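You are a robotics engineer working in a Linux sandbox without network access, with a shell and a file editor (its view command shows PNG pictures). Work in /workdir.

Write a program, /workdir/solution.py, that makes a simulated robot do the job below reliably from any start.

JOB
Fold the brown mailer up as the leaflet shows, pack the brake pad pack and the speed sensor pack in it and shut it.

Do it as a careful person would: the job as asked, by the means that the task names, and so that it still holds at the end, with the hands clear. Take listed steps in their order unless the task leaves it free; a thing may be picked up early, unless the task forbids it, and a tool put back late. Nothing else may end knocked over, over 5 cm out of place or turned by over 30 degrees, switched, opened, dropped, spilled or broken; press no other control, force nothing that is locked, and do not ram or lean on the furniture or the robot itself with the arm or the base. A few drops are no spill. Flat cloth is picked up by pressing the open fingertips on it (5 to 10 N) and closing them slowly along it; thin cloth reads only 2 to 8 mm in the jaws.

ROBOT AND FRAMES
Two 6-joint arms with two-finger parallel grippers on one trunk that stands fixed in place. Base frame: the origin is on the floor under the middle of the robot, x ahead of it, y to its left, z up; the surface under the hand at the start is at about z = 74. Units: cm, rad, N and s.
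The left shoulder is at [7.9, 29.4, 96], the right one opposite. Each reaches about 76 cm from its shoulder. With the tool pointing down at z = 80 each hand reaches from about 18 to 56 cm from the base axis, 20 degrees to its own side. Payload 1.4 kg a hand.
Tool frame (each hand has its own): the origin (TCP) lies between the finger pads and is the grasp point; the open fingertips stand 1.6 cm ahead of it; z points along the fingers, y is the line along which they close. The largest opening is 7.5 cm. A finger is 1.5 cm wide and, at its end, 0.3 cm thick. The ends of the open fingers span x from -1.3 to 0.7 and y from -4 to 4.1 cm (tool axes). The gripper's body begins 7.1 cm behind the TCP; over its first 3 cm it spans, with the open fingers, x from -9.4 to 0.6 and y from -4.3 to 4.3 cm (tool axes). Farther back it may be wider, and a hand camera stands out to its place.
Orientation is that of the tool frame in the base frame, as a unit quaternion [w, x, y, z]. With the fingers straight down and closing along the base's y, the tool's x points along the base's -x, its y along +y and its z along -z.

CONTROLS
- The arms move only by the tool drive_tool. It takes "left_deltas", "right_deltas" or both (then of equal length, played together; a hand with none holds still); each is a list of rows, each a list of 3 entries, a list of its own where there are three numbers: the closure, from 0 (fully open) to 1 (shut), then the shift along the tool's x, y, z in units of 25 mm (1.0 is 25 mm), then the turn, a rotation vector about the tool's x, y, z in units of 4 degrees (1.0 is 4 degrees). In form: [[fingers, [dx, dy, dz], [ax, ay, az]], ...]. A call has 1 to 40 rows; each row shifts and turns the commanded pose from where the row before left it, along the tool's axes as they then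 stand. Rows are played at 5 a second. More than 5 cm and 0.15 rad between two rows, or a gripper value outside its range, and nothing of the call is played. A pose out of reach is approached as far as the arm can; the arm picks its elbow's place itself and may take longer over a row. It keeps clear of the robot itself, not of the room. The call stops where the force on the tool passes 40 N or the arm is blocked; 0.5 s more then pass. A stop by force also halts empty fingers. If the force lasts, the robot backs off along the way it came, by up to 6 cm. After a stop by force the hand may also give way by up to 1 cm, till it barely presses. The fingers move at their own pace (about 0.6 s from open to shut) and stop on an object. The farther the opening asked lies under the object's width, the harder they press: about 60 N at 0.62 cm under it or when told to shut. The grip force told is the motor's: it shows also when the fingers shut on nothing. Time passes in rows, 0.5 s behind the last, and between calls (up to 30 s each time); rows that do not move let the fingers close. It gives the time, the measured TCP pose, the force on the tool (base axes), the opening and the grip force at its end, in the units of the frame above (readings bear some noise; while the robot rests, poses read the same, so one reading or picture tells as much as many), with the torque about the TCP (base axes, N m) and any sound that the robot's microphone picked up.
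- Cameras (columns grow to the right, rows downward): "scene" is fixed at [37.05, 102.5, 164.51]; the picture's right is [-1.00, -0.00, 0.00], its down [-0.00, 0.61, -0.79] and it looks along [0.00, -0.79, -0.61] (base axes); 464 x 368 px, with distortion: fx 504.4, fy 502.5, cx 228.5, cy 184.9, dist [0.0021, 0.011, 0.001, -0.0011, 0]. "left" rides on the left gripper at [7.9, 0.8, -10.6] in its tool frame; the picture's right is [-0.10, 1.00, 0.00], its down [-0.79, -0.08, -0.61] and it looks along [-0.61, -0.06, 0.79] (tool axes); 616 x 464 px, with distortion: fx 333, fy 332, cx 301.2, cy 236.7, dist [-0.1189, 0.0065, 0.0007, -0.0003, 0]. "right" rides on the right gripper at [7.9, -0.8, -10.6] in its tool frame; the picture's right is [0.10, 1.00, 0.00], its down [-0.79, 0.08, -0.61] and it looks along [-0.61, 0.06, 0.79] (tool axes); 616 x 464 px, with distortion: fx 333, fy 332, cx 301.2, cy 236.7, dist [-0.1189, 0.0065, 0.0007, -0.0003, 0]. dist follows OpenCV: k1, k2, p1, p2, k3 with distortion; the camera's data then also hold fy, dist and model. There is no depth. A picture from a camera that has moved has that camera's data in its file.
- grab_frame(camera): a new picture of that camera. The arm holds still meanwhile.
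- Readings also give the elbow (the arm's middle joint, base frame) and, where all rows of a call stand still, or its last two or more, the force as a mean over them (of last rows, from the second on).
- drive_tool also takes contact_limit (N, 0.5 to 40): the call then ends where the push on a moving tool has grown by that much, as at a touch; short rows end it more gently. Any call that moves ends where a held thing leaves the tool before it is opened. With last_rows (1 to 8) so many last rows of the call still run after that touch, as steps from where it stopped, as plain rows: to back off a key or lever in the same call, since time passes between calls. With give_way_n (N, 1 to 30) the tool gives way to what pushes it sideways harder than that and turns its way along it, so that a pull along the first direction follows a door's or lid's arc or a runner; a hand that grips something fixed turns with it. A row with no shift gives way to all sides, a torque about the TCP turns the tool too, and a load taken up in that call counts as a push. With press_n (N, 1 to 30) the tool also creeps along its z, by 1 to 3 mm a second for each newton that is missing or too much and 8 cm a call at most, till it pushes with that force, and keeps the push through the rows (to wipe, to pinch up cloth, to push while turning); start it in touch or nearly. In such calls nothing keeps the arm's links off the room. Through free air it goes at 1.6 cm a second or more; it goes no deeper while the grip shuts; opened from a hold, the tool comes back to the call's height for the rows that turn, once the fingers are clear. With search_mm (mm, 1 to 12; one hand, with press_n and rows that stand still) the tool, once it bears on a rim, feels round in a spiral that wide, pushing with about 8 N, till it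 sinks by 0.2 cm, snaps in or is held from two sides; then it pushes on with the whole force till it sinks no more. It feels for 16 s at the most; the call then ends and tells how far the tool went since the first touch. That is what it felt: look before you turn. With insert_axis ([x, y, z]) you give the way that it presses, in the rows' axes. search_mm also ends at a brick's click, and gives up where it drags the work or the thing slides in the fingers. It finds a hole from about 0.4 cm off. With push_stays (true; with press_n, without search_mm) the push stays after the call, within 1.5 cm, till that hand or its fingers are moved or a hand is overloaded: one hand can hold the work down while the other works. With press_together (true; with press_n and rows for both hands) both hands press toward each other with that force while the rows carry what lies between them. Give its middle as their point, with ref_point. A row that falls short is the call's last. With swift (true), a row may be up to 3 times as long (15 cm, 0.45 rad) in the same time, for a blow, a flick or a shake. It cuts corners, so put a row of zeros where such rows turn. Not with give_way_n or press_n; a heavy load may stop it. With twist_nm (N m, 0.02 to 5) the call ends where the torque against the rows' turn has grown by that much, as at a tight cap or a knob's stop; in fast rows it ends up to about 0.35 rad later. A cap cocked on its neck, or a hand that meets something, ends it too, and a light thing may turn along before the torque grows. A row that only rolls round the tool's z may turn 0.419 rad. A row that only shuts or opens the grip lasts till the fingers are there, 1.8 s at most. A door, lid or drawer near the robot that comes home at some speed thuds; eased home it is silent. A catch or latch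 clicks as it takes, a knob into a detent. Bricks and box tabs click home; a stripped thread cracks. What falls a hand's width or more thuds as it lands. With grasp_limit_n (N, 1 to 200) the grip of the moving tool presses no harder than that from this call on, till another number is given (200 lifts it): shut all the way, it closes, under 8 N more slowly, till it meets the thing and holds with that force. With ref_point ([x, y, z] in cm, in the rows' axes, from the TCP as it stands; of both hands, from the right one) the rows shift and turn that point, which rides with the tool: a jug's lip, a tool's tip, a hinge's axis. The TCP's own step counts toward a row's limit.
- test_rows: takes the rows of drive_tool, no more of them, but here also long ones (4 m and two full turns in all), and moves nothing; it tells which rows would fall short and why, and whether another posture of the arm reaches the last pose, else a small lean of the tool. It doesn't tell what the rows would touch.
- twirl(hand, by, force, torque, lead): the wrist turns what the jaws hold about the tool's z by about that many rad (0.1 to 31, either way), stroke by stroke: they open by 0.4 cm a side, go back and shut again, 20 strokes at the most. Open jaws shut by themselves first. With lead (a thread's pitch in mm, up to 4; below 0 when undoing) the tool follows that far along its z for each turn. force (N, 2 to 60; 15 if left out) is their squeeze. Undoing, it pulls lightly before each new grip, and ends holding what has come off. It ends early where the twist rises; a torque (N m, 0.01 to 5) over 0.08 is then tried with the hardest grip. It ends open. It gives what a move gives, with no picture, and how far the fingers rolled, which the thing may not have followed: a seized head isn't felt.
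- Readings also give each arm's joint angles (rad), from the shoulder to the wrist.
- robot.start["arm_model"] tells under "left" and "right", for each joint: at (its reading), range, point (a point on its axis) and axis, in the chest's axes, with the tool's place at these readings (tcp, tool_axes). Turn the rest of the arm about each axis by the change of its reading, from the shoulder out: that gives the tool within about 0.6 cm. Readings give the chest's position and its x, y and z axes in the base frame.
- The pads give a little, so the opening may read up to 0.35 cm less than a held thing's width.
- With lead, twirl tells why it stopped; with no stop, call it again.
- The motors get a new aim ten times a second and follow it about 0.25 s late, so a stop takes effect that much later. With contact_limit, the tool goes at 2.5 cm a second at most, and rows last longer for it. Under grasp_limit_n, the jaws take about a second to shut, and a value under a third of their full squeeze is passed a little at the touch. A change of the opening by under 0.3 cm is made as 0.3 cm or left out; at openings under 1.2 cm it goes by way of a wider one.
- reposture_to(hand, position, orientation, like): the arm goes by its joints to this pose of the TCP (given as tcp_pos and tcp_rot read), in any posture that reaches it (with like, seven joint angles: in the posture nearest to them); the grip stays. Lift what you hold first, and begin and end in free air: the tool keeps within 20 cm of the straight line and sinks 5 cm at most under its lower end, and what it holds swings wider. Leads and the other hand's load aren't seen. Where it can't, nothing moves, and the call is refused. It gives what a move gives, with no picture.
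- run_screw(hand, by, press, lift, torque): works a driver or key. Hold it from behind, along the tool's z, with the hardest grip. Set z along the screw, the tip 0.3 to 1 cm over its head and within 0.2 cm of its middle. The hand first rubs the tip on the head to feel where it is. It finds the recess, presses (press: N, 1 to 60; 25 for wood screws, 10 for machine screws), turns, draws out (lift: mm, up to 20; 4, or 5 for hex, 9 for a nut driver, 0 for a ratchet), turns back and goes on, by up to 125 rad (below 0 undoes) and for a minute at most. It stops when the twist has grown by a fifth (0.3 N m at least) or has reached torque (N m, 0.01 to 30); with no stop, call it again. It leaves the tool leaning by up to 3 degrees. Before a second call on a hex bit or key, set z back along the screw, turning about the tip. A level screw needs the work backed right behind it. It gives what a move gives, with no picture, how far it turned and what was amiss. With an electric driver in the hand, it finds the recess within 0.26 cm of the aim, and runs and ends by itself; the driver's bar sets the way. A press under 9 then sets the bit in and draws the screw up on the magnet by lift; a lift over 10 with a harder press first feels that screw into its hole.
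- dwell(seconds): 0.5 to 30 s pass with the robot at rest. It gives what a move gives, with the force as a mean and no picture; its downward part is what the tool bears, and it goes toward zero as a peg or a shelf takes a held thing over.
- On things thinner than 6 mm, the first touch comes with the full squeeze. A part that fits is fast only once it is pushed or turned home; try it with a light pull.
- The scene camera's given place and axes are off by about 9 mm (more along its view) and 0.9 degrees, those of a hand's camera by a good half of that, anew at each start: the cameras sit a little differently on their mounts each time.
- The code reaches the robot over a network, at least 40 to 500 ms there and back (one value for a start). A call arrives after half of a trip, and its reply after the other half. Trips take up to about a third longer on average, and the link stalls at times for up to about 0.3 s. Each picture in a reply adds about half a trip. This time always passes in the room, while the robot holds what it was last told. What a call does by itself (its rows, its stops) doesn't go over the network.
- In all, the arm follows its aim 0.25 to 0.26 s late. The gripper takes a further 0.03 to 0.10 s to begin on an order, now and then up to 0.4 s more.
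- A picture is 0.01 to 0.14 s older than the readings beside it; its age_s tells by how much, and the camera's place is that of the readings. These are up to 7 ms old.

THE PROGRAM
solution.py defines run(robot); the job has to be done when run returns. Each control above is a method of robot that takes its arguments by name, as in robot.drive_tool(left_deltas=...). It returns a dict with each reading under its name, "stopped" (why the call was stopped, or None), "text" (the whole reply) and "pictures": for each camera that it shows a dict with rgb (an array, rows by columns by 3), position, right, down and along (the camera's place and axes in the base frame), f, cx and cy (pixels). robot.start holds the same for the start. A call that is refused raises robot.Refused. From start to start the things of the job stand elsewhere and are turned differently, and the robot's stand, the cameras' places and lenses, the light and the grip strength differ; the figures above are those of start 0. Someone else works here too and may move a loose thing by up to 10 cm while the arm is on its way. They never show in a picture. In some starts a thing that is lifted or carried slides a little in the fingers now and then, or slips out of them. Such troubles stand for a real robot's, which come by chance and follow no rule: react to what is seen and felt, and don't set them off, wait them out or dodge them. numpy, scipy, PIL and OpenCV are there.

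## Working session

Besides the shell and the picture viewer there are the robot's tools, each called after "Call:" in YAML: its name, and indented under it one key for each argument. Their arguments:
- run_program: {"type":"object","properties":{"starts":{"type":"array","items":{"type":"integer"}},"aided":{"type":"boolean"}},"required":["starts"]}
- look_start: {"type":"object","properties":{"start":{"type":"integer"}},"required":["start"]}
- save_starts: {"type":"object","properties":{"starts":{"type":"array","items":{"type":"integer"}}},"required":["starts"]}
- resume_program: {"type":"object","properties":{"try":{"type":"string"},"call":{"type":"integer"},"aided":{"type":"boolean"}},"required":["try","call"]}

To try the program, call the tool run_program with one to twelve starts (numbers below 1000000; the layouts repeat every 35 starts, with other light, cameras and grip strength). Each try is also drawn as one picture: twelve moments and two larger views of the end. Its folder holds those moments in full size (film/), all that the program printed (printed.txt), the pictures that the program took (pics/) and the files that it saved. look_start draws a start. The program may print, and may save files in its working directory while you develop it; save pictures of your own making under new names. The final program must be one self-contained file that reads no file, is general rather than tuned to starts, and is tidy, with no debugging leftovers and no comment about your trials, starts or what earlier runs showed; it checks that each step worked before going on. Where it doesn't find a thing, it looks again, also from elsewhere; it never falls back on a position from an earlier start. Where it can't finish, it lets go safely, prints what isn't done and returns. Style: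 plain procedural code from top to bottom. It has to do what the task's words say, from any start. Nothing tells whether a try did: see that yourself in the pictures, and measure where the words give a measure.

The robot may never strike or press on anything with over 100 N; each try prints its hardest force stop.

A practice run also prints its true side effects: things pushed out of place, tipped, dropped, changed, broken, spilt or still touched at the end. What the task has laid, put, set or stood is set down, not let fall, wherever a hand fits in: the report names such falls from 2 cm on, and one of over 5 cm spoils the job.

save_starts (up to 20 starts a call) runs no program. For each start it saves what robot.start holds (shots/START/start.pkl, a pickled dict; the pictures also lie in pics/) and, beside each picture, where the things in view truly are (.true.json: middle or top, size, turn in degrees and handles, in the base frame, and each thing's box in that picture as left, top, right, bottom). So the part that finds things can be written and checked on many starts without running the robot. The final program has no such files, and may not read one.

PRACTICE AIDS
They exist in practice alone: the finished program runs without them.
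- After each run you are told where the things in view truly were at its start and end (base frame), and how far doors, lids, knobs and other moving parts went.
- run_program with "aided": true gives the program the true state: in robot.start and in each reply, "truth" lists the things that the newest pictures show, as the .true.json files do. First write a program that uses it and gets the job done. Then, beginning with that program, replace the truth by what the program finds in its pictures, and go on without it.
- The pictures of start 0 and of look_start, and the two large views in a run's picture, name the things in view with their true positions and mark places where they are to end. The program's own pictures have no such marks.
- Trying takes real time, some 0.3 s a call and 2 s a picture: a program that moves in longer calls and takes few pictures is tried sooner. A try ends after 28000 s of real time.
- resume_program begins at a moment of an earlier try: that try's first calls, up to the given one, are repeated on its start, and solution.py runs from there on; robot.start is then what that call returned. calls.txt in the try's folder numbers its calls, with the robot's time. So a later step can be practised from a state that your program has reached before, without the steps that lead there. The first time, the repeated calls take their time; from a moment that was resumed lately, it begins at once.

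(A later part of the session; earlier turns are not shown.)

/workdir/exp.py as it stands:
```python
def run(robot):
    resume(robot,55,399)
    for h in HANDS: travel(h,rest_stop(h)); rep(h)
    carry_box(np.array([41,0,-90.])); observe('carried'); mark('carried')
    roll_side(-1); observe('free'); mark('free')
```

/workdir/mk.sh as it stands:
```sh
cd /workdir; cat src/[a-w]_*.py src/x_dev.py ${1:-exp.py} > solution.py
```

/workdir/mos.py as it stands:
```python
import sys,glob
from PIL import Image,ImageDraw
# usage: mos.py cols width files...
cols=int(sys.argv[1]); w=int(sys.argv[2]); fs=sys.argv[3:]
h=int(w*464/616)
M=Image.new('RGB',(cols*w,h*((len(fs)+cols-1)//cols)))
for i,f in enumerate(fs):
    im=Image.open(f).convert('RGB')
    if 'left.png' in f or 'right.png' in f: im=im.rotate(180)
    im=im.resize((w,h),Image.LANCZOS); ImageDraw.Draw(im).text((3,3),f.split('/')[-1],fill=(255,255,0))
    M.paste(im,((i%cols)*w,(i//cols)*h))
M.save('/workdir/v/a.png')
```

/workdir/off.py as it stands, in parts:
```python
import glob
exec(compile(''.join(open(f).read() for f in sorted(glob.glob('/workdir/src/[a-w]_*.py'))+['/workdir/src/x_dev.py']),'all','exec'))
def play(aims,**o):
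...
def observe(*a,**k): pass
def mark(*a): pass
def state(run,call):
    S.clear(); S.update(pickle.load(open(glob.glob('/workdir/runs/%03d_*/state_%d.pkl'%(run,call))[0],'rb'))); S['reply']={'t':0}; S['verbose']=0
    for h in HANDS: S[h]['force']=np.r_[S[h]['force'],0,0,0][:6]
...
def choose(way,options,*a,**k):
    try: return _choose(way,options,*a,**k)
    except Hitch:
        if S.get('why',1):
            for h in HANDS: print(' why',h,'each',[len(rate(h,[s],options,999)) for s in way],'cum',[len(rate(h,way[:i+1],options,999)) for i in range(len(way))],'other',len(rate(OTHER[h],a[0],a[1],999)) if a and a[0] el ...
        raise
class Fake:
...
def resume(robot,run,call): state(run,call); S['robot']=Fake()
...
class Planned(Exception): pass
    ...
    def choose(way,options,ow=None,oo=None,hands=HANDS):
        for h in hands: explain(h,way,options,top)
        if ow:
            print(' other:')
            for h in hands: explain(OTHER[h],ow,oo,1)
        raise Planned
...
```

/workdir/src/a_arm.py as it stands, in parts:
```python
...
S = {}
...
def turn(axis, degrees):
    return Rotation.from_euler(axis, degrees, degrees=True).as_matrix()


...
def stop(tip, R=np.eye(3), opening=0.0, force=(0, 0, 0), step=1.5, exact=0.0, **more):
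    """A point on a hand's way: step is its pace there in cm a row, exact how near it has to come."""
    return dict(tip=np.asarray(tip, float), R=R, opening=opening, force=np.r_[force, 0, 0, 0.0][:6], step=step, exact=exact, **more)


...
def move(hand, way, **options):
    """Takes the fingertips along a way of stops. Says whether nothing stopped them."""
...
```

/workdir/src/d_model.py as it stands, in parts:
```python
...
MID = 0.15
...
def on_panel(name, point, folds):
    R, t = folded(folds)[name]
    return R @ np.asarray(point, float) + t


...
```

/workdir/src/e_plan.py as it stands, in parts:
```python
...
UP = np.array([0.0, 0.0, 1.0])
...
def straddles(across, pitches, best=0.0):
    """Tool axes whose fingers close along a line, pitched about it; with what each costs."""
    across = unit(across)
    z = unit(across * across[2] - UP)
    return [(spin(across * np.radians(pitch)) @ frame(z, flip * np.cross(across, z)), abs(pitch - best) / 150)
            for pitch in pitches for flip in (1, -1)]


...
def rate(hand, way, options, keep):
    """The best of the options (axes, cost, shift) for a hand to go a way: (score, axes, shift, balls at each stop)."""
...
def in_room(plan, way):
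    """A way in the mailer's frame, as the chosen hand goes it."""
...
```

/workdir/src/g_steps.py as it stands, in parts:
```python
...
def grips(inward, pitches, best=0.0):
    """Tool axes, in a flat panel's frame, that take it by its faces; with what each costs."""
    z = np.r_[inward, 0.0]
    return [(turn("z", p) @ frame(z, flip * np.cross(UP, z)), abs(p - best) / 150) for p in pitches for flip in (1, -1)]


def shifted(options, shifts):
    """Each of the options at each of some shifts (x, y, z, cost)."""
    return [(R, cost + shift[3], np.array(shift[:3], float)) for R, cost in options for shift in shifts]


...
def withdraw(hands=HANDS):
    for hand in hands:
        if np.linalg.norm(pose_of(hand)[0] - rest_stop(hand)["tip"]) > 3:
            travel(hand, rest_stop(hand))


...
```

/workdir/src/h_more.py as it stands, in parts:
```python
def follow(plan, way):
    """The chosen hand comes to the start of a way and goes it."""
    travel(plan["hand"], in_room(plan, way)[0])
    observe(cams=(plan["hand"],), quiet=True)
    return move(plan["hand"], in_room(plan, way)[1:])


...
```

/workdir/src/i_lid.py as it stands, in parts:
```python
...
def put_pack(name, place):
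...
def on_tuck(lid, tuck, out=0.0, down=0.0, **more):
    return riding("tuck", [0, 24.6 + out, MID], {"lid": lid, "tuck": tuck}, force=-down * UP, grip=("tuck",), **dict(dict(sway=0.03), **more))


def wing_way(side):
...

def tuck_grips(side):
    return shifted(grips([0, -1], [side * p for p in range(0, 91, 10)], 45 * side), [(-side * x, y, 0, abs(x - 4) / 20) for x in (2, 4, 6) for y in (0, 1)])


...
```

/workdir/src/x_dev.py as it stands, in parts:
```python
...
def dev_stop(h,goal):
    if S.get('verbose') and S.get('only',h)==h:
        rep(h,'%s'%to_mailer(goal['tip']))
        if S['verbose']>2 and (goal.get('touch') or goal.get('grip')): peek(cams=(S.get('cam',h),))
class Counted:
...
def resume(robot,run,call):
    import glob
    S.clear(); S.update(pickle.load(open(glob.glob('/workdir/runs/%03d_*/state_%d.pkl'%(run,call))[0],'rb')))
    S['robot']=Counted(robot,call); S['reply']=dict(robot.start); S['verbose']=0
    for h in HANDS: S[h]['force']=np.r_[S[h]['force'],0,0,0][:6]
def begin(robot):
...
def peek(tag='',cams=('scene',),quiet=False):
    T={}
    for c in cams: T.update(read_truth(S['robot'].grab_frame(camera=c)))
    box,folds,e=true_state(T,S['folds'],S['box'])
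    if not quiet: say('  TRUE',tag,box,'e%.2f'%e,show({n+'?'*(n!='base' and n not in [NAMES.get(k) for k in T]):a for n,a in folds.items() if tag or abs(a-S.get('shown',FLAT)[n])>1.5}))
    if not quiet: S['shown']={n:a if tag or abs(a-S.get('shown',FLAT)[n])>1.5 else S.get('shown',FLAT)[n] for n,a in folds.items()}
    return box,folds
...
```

```bash
cd /workdir; cat > t.py <<'EOF'
exec(open('off.py').read().split("if __name__")[0])
state(58,495); S['robot']=Fake(); S['packs']={}
S['why']=0
for bx in (37,41):
  S['box']=np.array([bx,0,-90])
  for pitch in (0,20,40,60):
    for flip in (0,1):
      opt=shifted([grips([0,-1],[pitch])[flip]],[(-2,0,0,0),(-5,0,0,0),(-5,1,0,0)])
      print('box',bx,'pitch',pitch,'flip',flip, 'x',opt[0][0][:,0].round(1),'z',opt[0][0][:,2].round(1))
      for L in (15,0,-20,-40,-55):
        row=[]
        for T in (0,20,40,60,80,100,120,135):
            r=rate('left',[on_tuck(L,T,down=5*(T>0))],opt,1)
            row.append('%4.1f'%r[0]['score'] if r else '  . ')
        if any('.' not in c[:3] or c.strip()!='.' for c in row): print('   L%4d'%L,' '.join(row))
EOF
python3 t.py
```

```text
box 37 pitch 0 flip 0 x [1. 0. 0.] z [ 0. -1.  0.]
   L  15   .    .    .   0.6   .    .    .    . 
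   L   0   .    .    .    .   1.0   .    .    . 
   L -20   .    .    .    .   0.2  1.0   .    . 
   L -40   .    .    .    .    .   0.5  1.0   . 
   L -55   .    .    .   0.2   .   0.1  1.0  1.0
box 37 pitch 0 flip 1 x [-1.  0.  0.] z [ 0. -1.  0.]
   L  15  1.0  1.0  1.0  1.0   .    .    .    . 
   L   0   .   1.0  1.0  1.0  1.0   .    .    . 
   L -20   .    .   1.0  1.0  1.0  1.0   .    . 
   L -40   .    .    .   1.0  1.0  1.0  1.0   . 
   L -55   .    .    .    .   1.0  1.0  1.0  1.0
box 37 pitch 20 flip 0 x [0.9 0.3 0. ] z [ 0.3 -0.9  0. ]
   L  15  0.0  0.1  0.6  1.0   .    .    .    . 
   L   0  0.4  0.3  0.4  1.0  0.9   .    .    . 
   L -20   .   0.6  0.5  0.7  1.0  1.0   .    . 
   L -40   .    .   0.8  0.7  0.9  1.0  1.0   . 
   L -55   .    .    .   0.8  0.8  1.0  1.0  0.8
box 37 pitch 20 flip 1 x [-0.9 -0.3  0. ] z [ 0.3 -0.9  0. ]
   L  15  1.0  1.0  1.0  1.0   .    .    .    . 
   L   0  1.0  1.0  1.0  1.0  1.0   .    .    . 
   L -20   .   1.0  1.0  1.0  1.0  1.0   .    . 
   L -40   .    .   0.3  1.0  1.0  1.0  1.0   . 
   L -55   .    .    .   1.0  1.0  1.0  1.0  1.0
box 37 pitch 40 flip 0 x [0.8 0.6 0. ] z [ 0.6 -0.8  0. ]
   L  15  0.6  0.9  1.0  0.9   .    .    .    . 
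   L   0  0.8  0.8  1.0  1.0  0.3   .    .    . 
   L -20  0.7  1.0  1.0  1.0  1.0  0.6   .    . 
   L -40   .    .   1.0  1.0  1.0  1.0  0.6   . 
   L -55   .    .   0.7  1.0  1.0  1.0  1.0  0.4
box 37 pitch 40 flip 1 x [-0.8 -0.6  0. ] z [ 0.6 -0.8  0. ]
   L  15  1.0  1.0  1.0  1.0   .    .    .    . 
   L   0  1.0  1.0  1.0  1.0  0.6   .    .    . 
   L -20   .   1.0  1.0  1.0  1.0  0.9   .    . 
   L -40   .    .   1.0  1.0  1.0  1.0  0.8   . 
   L -55   .    .    .   1.0  1.0  1.0  1.0  0.6
box 37 pitch 60 flip 0 x [0.5 0.9 0. ] z [ 0.9 -0.5  0. ]
   L  15  0.6  1.0  0.9  0.5   .    .    .    . 
   L   0  0.6  0.8  0.9  0.6  0.2   .    .    . 
   L -20  0.9  0.8  0.9  0.6  0.2   .    .    . 
   L -40   .   1.0  1.0  0.7  0.3   .    .    . 
   L -55   .    .   1.0  0.8  0.4   .    .    . 
box 37 pitch 60 flip 1 x [-0.5 -0.9  0. ] z [ 0.9 -0.5  0. ]
   L  15  1.0  1.0  1.0  0.3   .    .    .    . 
   L   0  1.0  1.0  1.0  1.0   .    .    .    . 
   L -20  1.0  1.0  1.0  1.0  1.0  0.3   .    . 
   L -40   .   0.8  1.0  1.0  1.0  1.0  0.4   . 
   L -55   .    .   1.0  1.0  1.0  1.0  1.0  0.3
box 41 pitch 0 flip 0 x [1. 0. 0.] z [ 0. -1.  0.]
   L  15   .    .    .   1.0   .    .    .    . 
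   L   0   .    .    .   0.2  1.0   .    .    . 
   L -20   .    .    .    .   0.6  1.0   .    . 
   L -40   .    .    .   0.1  0.2  0.8  1.0   . 
   L -55   .    .    .    .   0.2  0.4  1.0  1.0
box 41 pitch 0 flip 1 x [-1.  0.  0.] z [ 0. -1.  0.]
   L  15  1.0  1.0  1.0  1.0   .    .    .    . 
   L   0   .   1.0  1.0  1.0  1.0   .    .    . 
   L -20   .    .   1.0  1.0  1.0  1.0   .    . 
   L -40   .    .    .   0.8  1.0  1.0  1.0   . 
   L -55   .    .    .    .   1.0  1.0  1.0  1.0
box 41 pitch 20 flip 0 x [0.9 0.3 0. ] z [ 0.3 -0.9  0. ]
   L  15  0.3  0.4  1.0  1.0   .    .    .    . 
   L   0  0.6  0.5  0.7  1.0  1.0   .    .    . 
   L -20   .   0.8  0.7  0.9  1.0  1.0   .    . 
   L -40   .    .   0.4  0.9  1.0  1.0  1.0   . 
   L -55   .    .    .   1.0  1.0  1.0  1.0  1.0
box 41 pitch 20 flip 1 x [-0.9 -0.3  0. ] z [ 0.3 -0.9  0. ]
   L  15  1.0  1.0  1.0  1.0   .    .    .    . 
   L   0  1.0  1.0  1.0  1.0  1.0   .    .    . 
   L -20   .    .   1.0  1.0  1.0  1.0   .    . 
   L -40   .    .    .   1.0  1.0  1.0  1.0   . 
   L -55   .    .    .    .   1.0  1.0  1.0  1.0
box 41 pitch 40 flip 0 x [0.8 0.6 0. ] z [ 0.6 -0.8  0. ]
   L  15  0.9  1.0  1.0  1.0   .    .    .    . 
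   L   0  1.0  1.0  1.0  1.0  1.0   .    .    . 
   L -20   .   1.0  1.0  1.0  1.0  1.0   .    . 
   L -40   .    .   1.0  1.0  1.0  1.0  1.0   . 
   L -55   .    .    .   1.0  1.0  1.0  1.0  0.8
box 41 pitch 40 flip 1 x [-0.8 -0.6  0. ] z [ 0.6 -0.8  0. ]
   L  15  1.0  1.0  1.0  1.0   .    .    .    . 
   L   0  1.0  1.0  1.0  1.0  1.0   .    .    . 
   L -20   .   1.0  1.0  1.0  1.0  1.0   .    . 
   L -40   .    .   0.5  1.0  1.0  1.0  1.0   . 
   L -55   .    .    .   1.0  1.0  1.0  1.0  1.0
box 41 pitch 60 flip 0 x [0.5 0.9 0. ] z [ 0.9 -0.5  0. ]
   L  15  0.8  1.0  0.9  0.6   .    .    .    . 
   L   0  0.9  1.0  0.9  0.6  0.2   .    .    . 
   L -20  1.0  1.0  0.9  0.6  0.2   .    .    . 
   L -40   .   0.6  1.0  0.7  0.3   .    .    . 
   L -55   .    .   0.3  0.8  0.4   .    .    . 
box 41 pitch 60 flip 1 x [-0.5 -0.9  0. ] z [ 0.9 -0.5  0. ]
   L  15  1.0  1.0  1.0  1.0   .    .    .    . 
   L   0  1.0  1.0  1.0  1.0  0.6   .    .    . 
   L -20   .   1.0  1.0  1.0  1.0  1.0   .    . 
   L -40   .    .   1.0  1.0  1.0  1.0  1.0   . 
   L -55   .    .    .   1.0  1.0  1.0  1.0  0.9
```

```bash
cd /workdir; python3 - <<'EOF'
s=open('src/i_lid.py').read()
s=s[:s.index('def tuck_grips')].replace('[0, 24.6 + out, MID]','[0, 24.3 + out, MID]')
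s+='''def fold_wing(side, crease):
    """One hand holds the lid by its tuck while the other overbends a wing; the first may then crease the tuck."""
    way, options = wing_way(side)
    lid, tuck = S["folds"]["lid"], S["folds"]["tuck"]
    reach = [on_tuck(lid, tuck, 5, opening=5), on_tuck(lid, tuck, opening=5, exact=0.2), on_tuck(lid, tuck, rows=4, pause=0.2), on_tuck(lid, tuck, down=8)]
    after = [on_tuck(lid, tuck)]
    if crease:
        after = [on_tuck(a, b, down=d) for a, b, d in ((-10, 30, 6), (-25, 60, 6), (-36, 90, 6), (-45, 122, 6), (-30, 95, 4), (-10, 72, 3), (8, 68, 1))]
        after[3].update(pause=0.5)
        lid, tuck = 8, 68
    after += [on_tuck(lid, tuck, opening=4, pause=0.2), on_tuck(lid, tuck, 5, opening=4)]
    wing = {"wing" + ("+" if side > 0 else "-"): 88}
    after = [dict(s, folds=dict(s["folds"], **wing)) for s in after]
    holding = [dict(reach[-1], folds=s.get("folds", {})) for s in way]
    choices = shifted(grips([0, -1], [side * p for p in range(10, 61, 10)], 35 * side), [(-side * x, 0, 0, abs(x - 3) / 20) for x in (1, 3, 5)])
    plan = choose(way, options, holding + reach + after, choices)
    follow(plan["other"], reach)
    follow(plan, way)
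    S["folds"].update(wing)
    withdraw([plan["hand"]])
    observe('wing')
    move(plan["other"]["hand"], in_room(plan["other"], after))
    S["folds"].update(lid=lid, tuck=tuck)
    withdraw()


def over_lid(lid, tuck, a, c, push=(0, 0), lean=None, **more):
    """The stop of an open hand with one fingertip on the lid and one on the tuck, at distances from the crease between them.

    With a lean, the hand is wide open and only the lid is touched.
    """
    folds = dict(S["folds"], lid=lid, tuck=tuck)
    far, near = on_panel("lid", [0, 22.43 - a, 0], folds), on_panel("tuck", [0, 22.43 + c, 0], folds)
    if lean is not None:
        near = far - turn("x", lean) @ [0, 7.3, 0]
    span = far - near
    return stop((far + near) / 2, turn("x", np.degrees(np.arctan2(span[2], span[1]))), np.linalg.norm(span), [0, push[0], -push[1]],
                folds={"lid": lid, "tuck": tuck}, grip=("lid", "tuck"), sway=0.0, **dict(dict(step=0.8), **more))


def shut_lid():
    lid, tuck = S["folds"]["lid"], S["folds"]["tuck"]
    behind = over_lid(lid - 9, tuck, 2.5, 0, lean=5)
    way = [dict(behind, tip=behind["tip"] + 6 * UP), behind] + [over_lid(a, tuck, 2.5, 0, (-1, 1), lean=5) for a in (20, 38)]
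    way += [over_lid(55, tuck, 2.5, 0, (-1, 1.5), lean=5, exact=0.3), over_lid(55, tuck + 5, 2.5, 4.1, (0, 2))]
    way += [over_lid(*at, exact=0.3) for at in ((55, 95, 2.8, 4.0, (1, 3)), (55, 114, 3, 3.9, (2, 2.5)), (62, 114, 3, 3.7, (2, 2.5)),
                                                (68, 110, 3, 3.2, (2, 2.5)), (73, 105, 3, 2.4, (2, 3)))]
    way += [over_lid(74, 103, 3, 0, (0, 3), lean=25), over_lid(82, 96, 3, 0, (0, 5), lean=20), over_lid(91, 88, 3, 0, (0, 10), lean=20, pause=1)]
    way += [over_lid(88, 90, 3, 0, lean=20)]
    way.append(dict(way[-1], tip=way[-1]["tip"] + 8 * UP))
    plan = choose(way, straddles([0, 1, 0], range(-40, 41, 10)))
    follow(plan, way)
    withdraw()
'''
open('src/i_lid.py','w').write(s)
EOF
cat > exp.py <<'EOF'
def run(robot):
    resume(robot,58,495)
    for n,p in (('brake pad pack',(-3,0.4)),('speed sensor pack',(3,0.4))):
        put_pack(n,p)
    observe('packed'); mark('packed')
    fold_wing(1,False); observe('w1'); mark('w1')
    fold_wing(-1,True); observe('w2'); mark('w2')
    S['verbose']=3
    shut_lid(); observe('shut'); mark('shut')
EOF
python3 off.py 2>&1 | cut -c1-250
```

```text
 why left each [15, 16, 14, 3, 3, 3, 2, 3, 3] cum [15, 15, 14, 0, 0, 0, 0, 0, 0] other 
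 why right each [0, 0, 0, 3, 3, 3, 2, 3, 3] cum [0, 0, 0, 0, 0, 0, 0, 0, 0] other 
t0 plan left 0.29 tilt35 az90 x[ 0.  -0.8 -0.6] 
t28 plan right 0.54 tilt35 az90 x[ 0.  -0.8 -0.6] 
 why left each [0, 0, 0, 3, 3, 3, 3, 3, 3] cum [0, 0, 0, 0, 0, 0, 0, 0, 0] other 
 why right each [14, 15, 13, 3, 3, 3, 3, 3, 3] cum [14, 14, 13, 0, 0, 0, 0, 0, 0] other 
t53 plan right 1.00 tilt50 az140 x[-0.6 -0.8 -0. ] | other [-3.  0.  0.] tilt90 az-50 x[-0.8 -0.6  0. ]
t84 plan left 1.00 tilt50 az40 x[ 0.6 -0.8  0. ] | other [3. 0. 0.] tilt90 az-120 x[ 0.9 -0.5  0. ]
t122 plan right 0.98 tilt10 az180 x[ 1.   0.  -0.2] 
dry ok 1.2s cpu
```

```bash
cd /workdir; sh mk.sh; echo ok
```

```text
ok
```

Call:
resume_program:
  try: "058_start0"
  call: 495
  aided: true

```text
start 0: the program ran to its end; ended at 909 s after 111 calls; force stops 1, the hardest at 40 N; side effects: none; picture: runs/059_start0/film.png
truly, at the start (base frame, cm): brown mailer middle [40.3, 8.5, 74.1], turned 168.0 degrees; brake pad pack middle [36.1, 30.3, 74.8], turned 172.0 degrees; brown mailer inside top [40.3, 8.1, 74.3], turned 168.0 degrees; speed sensor pack middle [41.0, -34.0, 74.8], turned -33.0 degrees; brown mailer lid middle [36.9, -8.1, 74.1], turned to -0.0 degrees (shut 90.0, open 0.0); brown mailer right lid wing middle [26.8, -6.1, 74.1], turned to 0.0 degrees (shut 90.0, open 0.0); brown mailer tuck flap middle [35.3, -16.0, 74.1], turned to -0.0 degrees (shut 90.0, open 0.0); brown mailer back wall middle [38.6, 0.1, 74.1], turned to -0.0 degrees (shut 90.0, open 0.0); brown mailer right front ear middle [30.8, 19.0, 74.1], turned to -0.0 degrees (shut 90.0, open 0.0); brown mailer right back ear middle [27.4, 2.5, 74.1], turned to 0.0 degrees (shut 90.0, open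 0.0); brown mailer front wall middle [42.1, 16.8, 74.1], turned to 0.0 degrees (shut 90.0, open 0.0); brown mailer left lid wing middle [47.0, -10.3, 74.1], turned to 0.0 degrees (shut 90.0, open 0.0); brown mailer right outer wall middle [28.3, 10.9, 74.1], turned to -0.0 degrees (shut 90.0, open 0.0); brown mailer right wall top middle [25.2, 11.6, 74.1], turned to -0.0 degrees (shut 90.0, open 0.0); brown mailer right inner wall middle [22.1, 12.2, 74.1], turned to 0.0 degrees (shut 90.0, open 0.0); brown mailer left back ear middle [49.9, -2.1, 74.1], turned to 0.0 degrees (shut 90.0, open 0.0)
truly, at the end (base frame, cm): brown mailer middle [29.0, -4.9, 74.1], turned -79.0 degrees; brake pad pack middle [30.0, -2.3, 75.1], turned -169.0 degrees; brown mailer inside top [29.4, -4.8, 74.3], turned -79.0 degrees; speed sensor pack middle [30.8, -8.4, 75.1], turned 11.0 degrees; brown mailer right lid wing middle [32.7, -12.7, 84.8], turned to 83.6 degrees (shut 90.0, open 0.0); brown mailer right wall top middle [30.7, -13.7, 80.0], turned to 83.4 degrees (shut 90.0, open 0.0); brown mailer right front ear middle [27.6, -14.3, 76.9], turned to 89.6 degrees (shut 90.0, open 0.0); brown mailer right outer wall middle [30.7, -14.1, 77.1], turned to 89.6 degrees (shut 90.0, open 0.0); brown mailer tuck flap middle [29.3, -4.8, 91.0], turned to 65.9 degrees (shut 90.0, open 0.0); brown mailer right inner wall middle [30.6, -13.4, 77.2], turned to 95.9 degrees (shut 90.0, open 0.0); brown mailer left lid wing middle [29.6, 3.4, 84.8], turned to 95.3 degrees (shut 90.0, open 0.0); brown mailer lid middle [33.1, -4.1, 85.3], turned to 15.1 degrees (shut 90.0, open 0.0); brown mailer left wall top middle [27.2, 4.0, 80.0], turned to 82.3 degrees (shut 90.0, open 0.0);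 brown mailer front wall middle [23.4, -6.0, 77.0], turned to 90.5 degrees (shut 90.0, open 0.0); brown mailer left outer wall middle [27.2, 4.3, 77.1], turned to 89.6 degrees (shut 90.0, open 0.0); brown mailer left inner wall middle [27.3, 3.6, 77.2], turned to 96.9 degrees (shut 90.0, open 0.0)
truly, parts that move: brown mailer lid turns from 90 (shut) to 0 (open) degrees: -0 at the start, -1.4 to 33.4 on the way, 15.1 at the end; brown mailer right lid wing turns from 90 (shut) to 0 (open) degrees: 0 at the start, -0.4 to 152 on the way, 83.6 at the end; brown mailer tuck flap turns from 90 (shut) to 0 (open) degrees: -0 at the start, -1 to 123.3 on the way, 65.9 at the end; brown mailer back wall turns from 90 (shut) to 0 (open) degrees: -0 at the start, -0 to 91.3 on the way, 89.8 at the end; brown mailer right front ear turns from 90 (shut) to 0 (open) degrees: -0 at the start, -0 to 89.6 on the way, 89.6 at the end; brown mailer right back ear turns from 90 (shut) to 0 (open) degrees: 0 at the start, 0 to 90 on the way, 89.5 at the end; brown mailer front wall turns from 90 (shut) to 0 (open) degrees: 0 at the start, 0 to 91.3 on the way, 90.5 at the end; brown mailer left lid wing turns from 90 (shut) to 0 (open) degrees: 0 at the start, 0 to 172 on the way, 95.3 at the end
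t713 plan left 0.29 tilt35 az90 x[ 0.  -0.8 -0.6] 
t718 STOP stopped in row 5 (left hand): the force on the tool passed its limit at 40  []
t720 gripped l tip [-31.53  -7.16   0.27] pull [ 0  0  2  0 -5  2] F [-0.21 -2.01 -0.2 ] op 4.74
t722 lifted l tip [-31.38  -5.87  11.72] pull [ -2 -24 -21  37 -11  15] F [ 0.05  1.1  -6.  ] op 4.74
t746 plan right 0.54 tilt35 az90 x[ 0.  -0.8 -0.6] 
t756 gripped r tip [32.47  3.27  0.64] pull [ -4  27 -14 -26  23 -18] F [-1.32 -6.27  5.7 ] op 4.4
t758 lifted r tip [32.47  1.72 11.52] pull [ -2 -26 -26  37   2  14] F [ 0.34 -0.79 -6.4 ] op 4.4
t783   TRUE packed [ 40.91  -1.44 267.43] e0.08 front=89 back=89 fe+?=90 be+=90 outer+=90 top+=83 inner+=97 fe-=90 be-?=90 outer-=90 top-=82 inner-=97
t783 MARK packed call 536
t783 plan right 1.00 tilt50 az140 x[-0.6 -0.8 -0. ] | other [-3.  0.  0.] tilt90 az-50 x[-0.8 -0.6  0. ]
t813   TRUE wing [ 40.85  -1.45 267.2 ] e0.08 front=89 back=90 tuck=2 fe+?=90 be+?=90 wing+=84 outer+=90 top+=83 inner+=97 fe-?=90 be-=90 outer-=90 top-=82 inner-=97
t823   TRUE w1 [ 40.83  -1.43 267.06] e0.07 front=89 back=90 fe+=90 be+?=90 wing+=84 outer+=90 top+=83 inner+=97 fe-?=90 be-?=90 outer-=90 top-=82 inner-=97
t823 MARK w1 call 557
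t823 plan left 1.00 tilt50 az40 x[ 0.6 -0.8  0. ] | other [3. 0. 0.] tilt90 az-120 x[ 0.9 -0.5  0. ]
t850   TRUE wing [ 40.66  -1.46 266.69] e0.07 front=90 back=90 fe+?=90 be+=90 wing+=84 outer+=90 top+=83 inner+=97 fe-?=90 be-?=90 wing-=96 outer-=90 top-=82 inner-=97
t869   TRUE w2 [ 35.71  -3.3  282.78] e0.07 front=91 back?=90 tuck=66 fe+?=90 be+=90 wing+=83 outer+=90 top+=83 inner+=96 fe-=90 be-?=90 wing-=96 outer-=90 top-=82 inner-=97
t869 MARK w2 call 577
t869 plan left 1.00 tilt10 az0 x[-1.   0.  -0.2] 
t908   TRUE shut [ 28.95  -4.88 281.  ] e0.07 front=90 back=90 lid=15 tuck=66 fe+=90 be+?=90 wing+=84 outer+=90 top+=83 inner+=96 fe-?=90 be-?=90 wing-=95 outer-=90 top-=82 inner-=97
t908 MARK shut call 606
```

```bash
cd /workdir; cat runs/059_start0/printed.txt | cut -c1-220 | sed -n 18,80p; ls runs/059_start0/pics | tr '\n' ' '; sed -n 1,12p runs/059_start0/calls.txt | cut -c1-200
```

```text
t869 plan left 1.00 tilt10 az0 x[-1.   0.  -0.2] 
t908   TRUE shut [ 28.95  -4.88 281.  ] e0.07 front=90 back=90 lid=15 tuck=66 fe+=90 be+?=90 wing+=84 outer+=90 top+=83 inner+=96 fe-?=90 be-?=90 wing-=95 outer-=90 top-=82 inner-=97
t908 MARK shut call 606
557_right.json 557_right.png 559_left.json 559_left.png 575_right.json 575_right.png 597_scene.json 597_scene.png 598_left.json 598_left.png 599_right.json 599_right.png 601_left.json 601_left.png 608_right.json 608_right.png 612_scene.json 612_scene.png 613_left.json 613_left.png 614_right.json 614_right.png 618_scene.json 618_scene.png 619_left.json 619_left.png 620_right.json 620_right.png 622_right.json 622_right.png 627_left.json 627_left.png 631_scene.json 631_scene.png 632_left.json 632_left.png 633_right.json 633_right.png 638_scene.json 638_scene.png 639_left.json 639_left.png 640_right.json 640_right.png 642_left.json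 642_left.png 667_scene.json 667_scene.png 668_left.json 668_left.png 669_right.json 669_right.png 1 0.1 s grab_frame
2 1.8 s drive_tool
3 4.3 s drive_tool
4 8.4 s drive_tool
5 9.4 s drive_tool
6 12.1 s drive_tool
7 15.0 s drive_tool
8 16.0 s drive_tool
9 17.8 s drive_tool
10 19.7 s drive_tool
11 21.3 s drive_tool
12 23.0 s drive_tool
```

View /workdir/runs/059_start0/film.png

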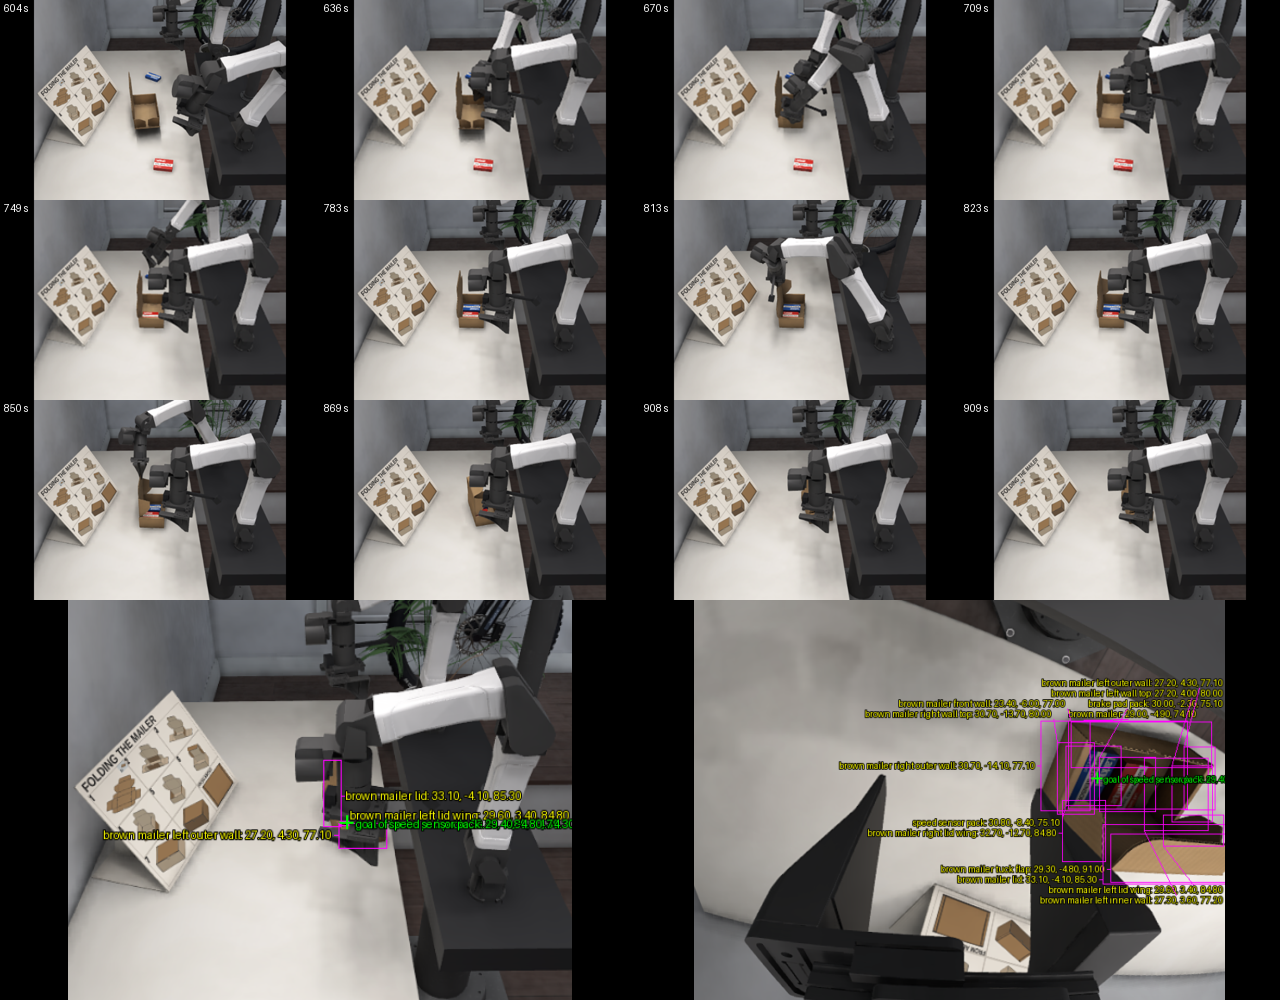

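```bash
cd /workdir; python3 - <<'EOF'
s=open('src/i_lid.py').read()
s=s[:s.index('def over_lid')]
s+='''def over_lid(lid, tuck, a, c, push=(0, 0), lean=0.0, **more):
    """The stop of an open hand with one fingertip on the lid and one on the tuck, at distances from the crease between them.

    Where one of the distances is None, that finger stands off, and the hand leans as told.
    """
    folds, apart = dict(S["folds"], lid=lid, tuck=tuck), turn("x", lean) @ [0, 7.0, 0]
    far = on_panel("lid", [0, 22.43 - a, 0], folds) if a else on_panel("tuck", [0, 22.43 + c, 0], folds) + apart
    near = on_panel("tuck", [0, 22.43 + c, 0], folds) if c else far - apart
    span = far - near
    return stop((far + near) / 2, turn("x", np.degrees(np.arctan2(span[2], span[1]))), np.linalg.norm(span), [0, push[0], -push[1]],
                folds={"lid": lid, "tuck": tuck}, grip=("lid", "tuck"), sway=0.0, **dict(dict(step=0.8), **more))


def shut_lid():
    lid, tuck = S["folds"]["lid"], S["folds"]["tuck"]
    above = over_lid(lid, tuck - 15, None, 3.6, exact=0.3)
    way = [dict(above, tip=above["tip"] + 3 * UP, folds={}), dict(above, folds={})]
    way += [over_lid(a, b, None, 3.6, (0, f)) for a, b, f in ((max(lid, 10), 78, 1.5), (20, 90, 3), (28, 102, 4))]
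    way += [over_lid(*at, exact=0.3) for at in ((35, 110, 3.4, 3.7, (1, 4)), (46, 115, 3.2, 3.8, (1, 3)), (55, 116, 3, 3.8, (1, 2.5)), (62, 116, 3, 3.6, (1, 2.5)),
                                                (68, 112, 3, 3.2, (1, 2.5)), (73, 107, 3, 2.4, (1, 3)))]
    way += [over_lid(74, 103, 3, None, (0, 3), 25), over_lid(82, 96, 3, None, (0, 5), 20), over_lid(91, 88, 3, None, (0, 10), 20, pause=1)]
    way += [over_lid(88, 90, 3, None, lean=20)]
    way.append(dict(way[-1], tip=way[-1]["tip"] + 8 * UP))
    plan = choose(way, straddles([0, 1, 0], range(-40, 41, 10)))
    follow(plan, way)
    withdraw()
'''
open('src/i_lid.py','w').write(s)
for f in ('src/x_dev.py','off.py'):
    s=open(f).read().replace("S['verbose']=0\n","S['verbose']=0; S.pop('only',0); S.pop('cam',0)\n"); open(f,'w').write(s)
s=open('src/x_dev.py').read().replace("peek(cams=(S.get('cam',h),))","peek(cams=S.get('cam',(h,)))"); open('src/x_dev.py','w').write(s)
EOF
cat > exp.py <<'EOF'
def run(robot):
    resume(robot,59,577)
    S['verbose']=3; S['cam']=('scene','right')
    shut_lid(); observe('shut'); mark('shut')
EOF
python3 off.py 2>&1 | cut -c1-250 | tail -3 && sh mk.sh
```

```text
t0 plan left 0.87 tilt20 az0 x[-0.9  0.  -0.3] 
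dry ok 0.1s cpu
```

Call:
resume_program:
  try: "059_start0"
  call: 577
  aided: true

```text
start 0: the program ran to its end; ended at 915 s after 59 calls; force stops 1, the hardest at 40 N; side effects: none; picture: runs/060_start0/film.png
truly, at the start (base frame, cm): brown mailer middle [40.3, 8.5, 74.1], turned 168.0 degrees; brake pad pack middle [36.1, 30.3, 74.8], turned 172.0 degrees; brown mailer inside top [40.3, 8.1, 74.3], turned 168.0 degrees; speed sensor pack middle [41.0, -34.0, 74.8], turned -33.0 degrees; brown mailer lid middle [36.9, -8.1, 74.1], turned to -0.0 degrees (shut 90.0, open 0.0); brown mailer right lid wing middle [26.8, -6.1, 74.1], turned to 0.0 degrees (shut 90.0, open 0.0); brown mailer tuck flap middle [35.3, -16.0, 74.1], turned to -0.0 degrees (shut 90.0, open 0.0); brown mailer back wall middle [38.6, 0.1, 74.1], turned to -0.0 degrees (shut 90.0, open 0.0); brown mailer right front ear middle [30.8, 19.0, 74.1], turned to -0.0 degrees (shut 90.0, open 0.0); brown mailer right back ear middle [27.4, 2.5, 74.1], turned to 0.0 degrees (shut 90.0, open 0.0); brown mailer front wall middle [42.1, 16.8, 74.1], turned to 0.0 degrees (shut 90.0, open 0.0); brown mailer left lid wing middle [47.0, -10.3, 74.1], turned to 0.0 degrees (shut 90.0, open 0.0); brown mailer right outer wall middle [28.3, 10.9, 74.1], turned to -0.0 degrees (shut 90.0, open 0.0); brown mailer right wall top middle [25.2, 11.6, 74.1], turned to -0.0 degrees (shut 90.0, open 0.0); brown mailer right inner wall middle [22.1, 12.2, 74.1], turned to 0.0 degrees (shut 90.0, open 0.0); brown mailer left back ear middle [49.9, -2.1, 74.1], turned to 0.0 degrees (shut 90.0, open 0.0)
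truly, at the end (base frame, cm): brown mailer middle [30.5, -5.5, 74.1], turned -79.0 degrees; brake pad pack middle [30.6, -3.0, 75.1], turned -170.0 degrees; brown mailer inside top [30.9, -5.4, 74.3], turned -79.0 degrees; speed sensor pack middle [30.0, -9.0, 75.1], turned 12.0 degrees; brown mailer right lid wing middle [34.1, -13.4, 84.8], turned to 83.3 degrees (shut 90.0, open 0.0); brown mailer right wall top middle [32.3, -14.4, 80.0], turned to 82.8 degrees (shut 90.0, open 0.0); brown mailer right front ear middle [29.3, -15.0, 76.9], turned to 89.5 degrees (shut 90.0, open 0.0); brown mailer tuck flap middle [30.5, -5.5, 90.9], turned to 66.0 degrees (shut 90.0, open 0.0); brown mailer right outer wall middle [32.4, -14.7, 77.1], turned to 89.6 degrees (shut 90.0, open 0.0); brown mailer right inner wall middle [32.3, -14.0, 77.2], turned to 96.4 degrees (shut 90.0, open 0.0); brown mailer lid middle [34.5, -4.7, 85.2], turned to 14.5 degrees (shut 90.0, open 0.0); brown mailer left lid wing middle [30.9, 2.7, 84.7], turned to 95.0 degrees (shut 90.0, open 0.0); brown mailer front wall middle [25.0, -6.6, 77.0], turned to 90.5 degrees (shut 90.0, open 0.0); brown mailer left wall top middle [28.7, 3.3, 80.0], turned to 82.5 degrees (shut 90.0, open 0.0); brown mailer left outer wall middle [28.7, 3.7, 77.1], turned to 89.6 degrees (shut 90.0, open 0.0); brown mailer left inner wall middle [28.8, 3.0, 77.2], turned to 96.7 degrees (shut 90.0, open 0.0)
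truly, parts that move: brown mailer lid turns from 90 (shut) to 0 (open) degrees: -0 at the start, -1.1 to 29 on the way, 14.5 at the end; brown mailer right lid wing turns from 90 (shut) to 0 (open) degrees: 0 at the start, -0.4 to 151.7 on the way, 83.3 at the end; brown mailer tuck flap turns from 90 (shut) to 0 (open) degrees: -0 at the start, -1.7 to 123.7 on the way, 66 at the end; brown mailer back wall turns from 90 (shut) to 0 (open) degrees: -0 at the start, -0 to 91.3 on the way, 91.3 at the end; brown mailer right front ear turns from 90 (shut) to 0 (open) degrees: -0 at the start, -0 to 89.5 on the way, 89.5 at the end; brown mailer right back ear turns from 90 (shut) to 0 (open) degrees: 0 at the start, 0 to 0 on the way, 0 at the end; brown mailer front wall turns from 90 (shut) to 0 (open) degrees: 0 at the start, 0 to 91.3 on the way, 90.5 at the end; brown mailer left lid wing turns from 90 (shut) to 0 (open) degrees: 0 at the start, 0 to 172 on the way, 95 at the end
0.    3.79 17.08] l tip [-0.2   4.07 16.72] pull [-13 -25  12 -11  21  20] F [11.25 10.08  4.1 ] op 7.01
t877   TRUE  [ 35.79  -3.25 282.06] e0.07 back=91 lid=9 tuck=83
t879 [ 0.    2.08 15.24] l tip [-0.55  2.05 14.47] pull [ -7 -25  18 -20  13  18] F [8.04 6.06 2.  ] op 7.01
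t879   TRUE  [ 35.78  -3.25 282.04] e0.07 lid=2 tuck=66
t880 [-0.    1.25 13.51] l tip [-0.87  1.23 12.5 ] pull [-13 -29  28 -30 -19  22] F [8.12 7.88 1.3 ] op 7.01
t880   TRUE  [ 34.9   -3.43 282.84] e0.07 
t882 [ 0.   -0.64 12.17] l tip [-0.93  0.34 11.66] pull [-15 -23  30 -30   9  28] F [8.58 6.66 2.  ] op 4.53
t882   TRUE  [ 32.21  -4.02 282.56] e0.06 tuck=72
t886 [ 0.   -1.65 10.81] l tip [-0.05 -1.43 10.83] pull [-13  -9  22 -38 -66  20] F [0.73 3.42 3.5 ] op 4.46
t886   TRUE  [ 31.75  -4.66 281.69] e0.07 lid=13 tuck=74
t892 [-0.   -2.37  9.65] l tip [ 0.47 -2.37  9.96] pull [ -5 -10  31  48 -58  26] F [9.19 2.34 0.9 ] op 4.46
t892   TRUE  [ 32.07  -4.95 281.57] e0.06 lid=27 tuck=71
t893 [ 0.   -2.75  8.74] l tip [ 0.35 -2.21  9.88] pull [ -6  50  37 -15   2  -1] F [-0.9   0.09  9.4 ] op 4.43
t893   TRUE  [ 32.03  -4.97 281.47] e0.06 tuck=76
t895 [-0.   -3.12  8.04] l tip [ 0.42 -2.07  9.94] pull [ -7  61  35  -3 -64  59] F [-1.77 -0.64 11.6 ] op 4.43
t895   TRUE  [ 32.03  -4.98 281.48] e0.07 lid=29
t897 [ 0.   -3.41  7.67] l tip [ 0.76 -2.    9.83] pull [ 14  58  10  56 -98  48] F [-6.93 -5.17  9.5 ] op 4.43
t897   TRUE  [ 32.52  -5.17 282.57] e0.08 tuck=70
t899 [ 0.   -5.08  6.88] l tip [ 0.29 -3.62  8.04] pull [-16  49  31  65 -87  48] F [0.83 3.91 8.8 ] op 7.04
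t899   TRUE  [ 31.81  -5.09 282.23] e0.06 tuck=78
t901 [-0.   -5.46  6.08] l tip [ 0.19 -3.15  7.7 ] pull [  -4   60   18   66 -125   50] F [-8.18 -1.43  9.6 ] op 7.04
t901   TRUE  [ 31.79  -5.1  282.27] e0.07 lid=27 tuck=87
t904 [-0.   -5.57  4.83] l tip [ 0.08 -3.39  7.34] pull [  -9  105   72   30 -173   59] F [-3.64 -1.27 21.5 ] op 7.04
t904   TRUE  [ 31.81  -5.11 282.27] e0.07 lid=29
t906 [-0.   -5.56  5.25] l tip [ 0.16 -3.23  7.51] pull [  -8   48   35  -27 -133   45] F [ 0.34 -0.79 12.5 ] op 7.04
t906   TRUE  [ 31.81  -5.12 282.25] e0.07 
t908 [-0.   -5.56 13.25] l tip [ 0.13 -5.15 13.28] pull [-10 -29 -22  36 -17  22] F [-0.65  1.26 -6.3 ] op 6.97
t908   TRUE  [ 30.55  -5.51 281.36] e0.07 lid=16 tuck=66
t915   TRUE shut [ 30.54  -5.51 281.47] e0.07 front=90 back=91 lid=14 tuck=66 fe+=90 be+?=90 wing+=83 outer+=90 top+=83 inner+=96 fe-?=90 be-?=90 wing-=95 outer-=90 top-=82 inner-=97
t915 MARK shut call 636
```

```bash
cd /workdir; head -12 runs/060_start0/printed.txt | cut -c1-200; python3 mos.py 4 464 $(ls runs/060_start0/pics/*scene.png | head -8)
```

```text
t869 plan left 0.87 tilt20 az0 x[-0.9  0.  -0.3] 
t875 [-0.    6.94 19.4 ] l tip [-0.01  7.01 19.47] pull [  5 -48  37 -44  15 -13] F [11.68  8.76  3.2 ] op 7.01
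t875   TRUE  [ 35.79  -3.26 282.02] e0.07 
t877 [-0.    3.79 17.08] l tip [-0.2   4.07 16.72] pull [-13 -25  12 -11  21  20] F [11.25 10.08  4.1 ] op 7.01
t877   TRUE  [ 35.79  -3.25 282.06] e0.07 back=91 lid=9 tuck=83
t879 [ 0.    2.08 15.24] l tip [-0.55  2.05 14.47] pull [ -7 -25  18 -20  13  18] F [8.04 6.06 2.  ] op 7.01
t879   TRUE  [ 35.78  -3.25 282.04] e0.07 lid=2 tuck=66
t880 [-0.    1.25 13.51] l tip [-0.87  1.23 12.5 ] pull [-13 -29  28 -30 -19  22] F [8.12 7.88 1.3 ] op 7.01
t880   TRUE  [ 34.9   -3.43 282.84] e0.07 
t882 [ 0.   -0.64 12.17] l tip [-0.93  0.34 11.66] pull [-15 -23  30 -30   9  28] F [8.58 6.66 2.  ] op 4.53
t882   TRUE  [ 32.21  -4.02 282.56] e0.06 tuck=72
t886 [ 0.   -1.65 10.81] l tip [-0.05 -1.43 10.83] pull [-13  -9  22 -38 -66  20] F [0.73 3.42 3.5 ] op 4.46
```

View /workdir/v/a.png

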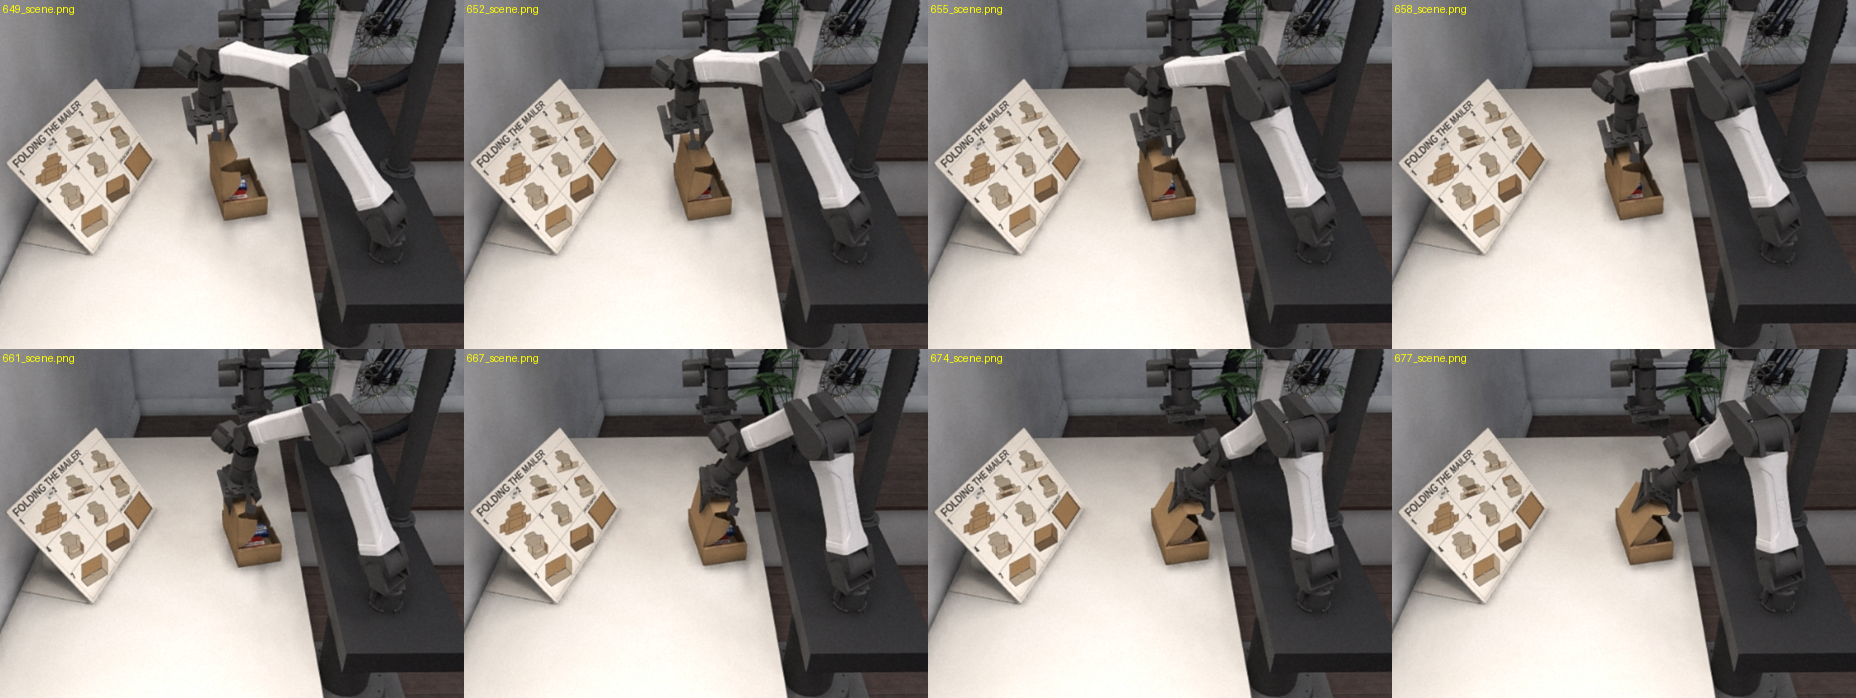

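```bash
cd /workdir; python3 - <<'EOF'
s=open('src/i_lid.py').read()
a=s.index('    above = over_lid(lid, tuck - 15'); b=s.index('    way += [over_lid(74, 103')
s=s[:a]+'''    above = over_lid(lid, tuck - 15, None, 3.4, exact=0.3)
    way = [dict(above, tip=above["tip"] + 3 * UP, folds={}), dict(above, folds={})]
    way += [over_lid(lid + 3, b, None, c, (0, f)) for b, c, f in ((85, 3.3, 1.5), (108, 3.5, 4))]
    way += [over_lid(*at, exact=0.3) for at in ((lid + 3, 116, 2, 3.7, (0, 4)), (20, 116, 2.2, 3.8, (0, 4)), (33, 116, 2.5, 3.8, (1, 4)), (46, 116, 2.8, 3.8, (1, 3)),
                                                (55, 116, 3, 3.8, (1, 2.5)), (62, 116, 3, 3.6, (1, 2.5)), (68, 112, 3, 3.2, (1, 2.5)), (73, 107, 3, 2.4, (1, 3)))]
'''+s[b:]
open('src/i_lid.py','w').write(s)
EOF
python3 off.py 2>&1 | cut -c1-250 | tail -3 && sh mk.sh
```

```text
t0 plan right 1.00 tilt40 az180 x[ 0.8  0.  -0.6] 
dry ok 0.1s cpu
```

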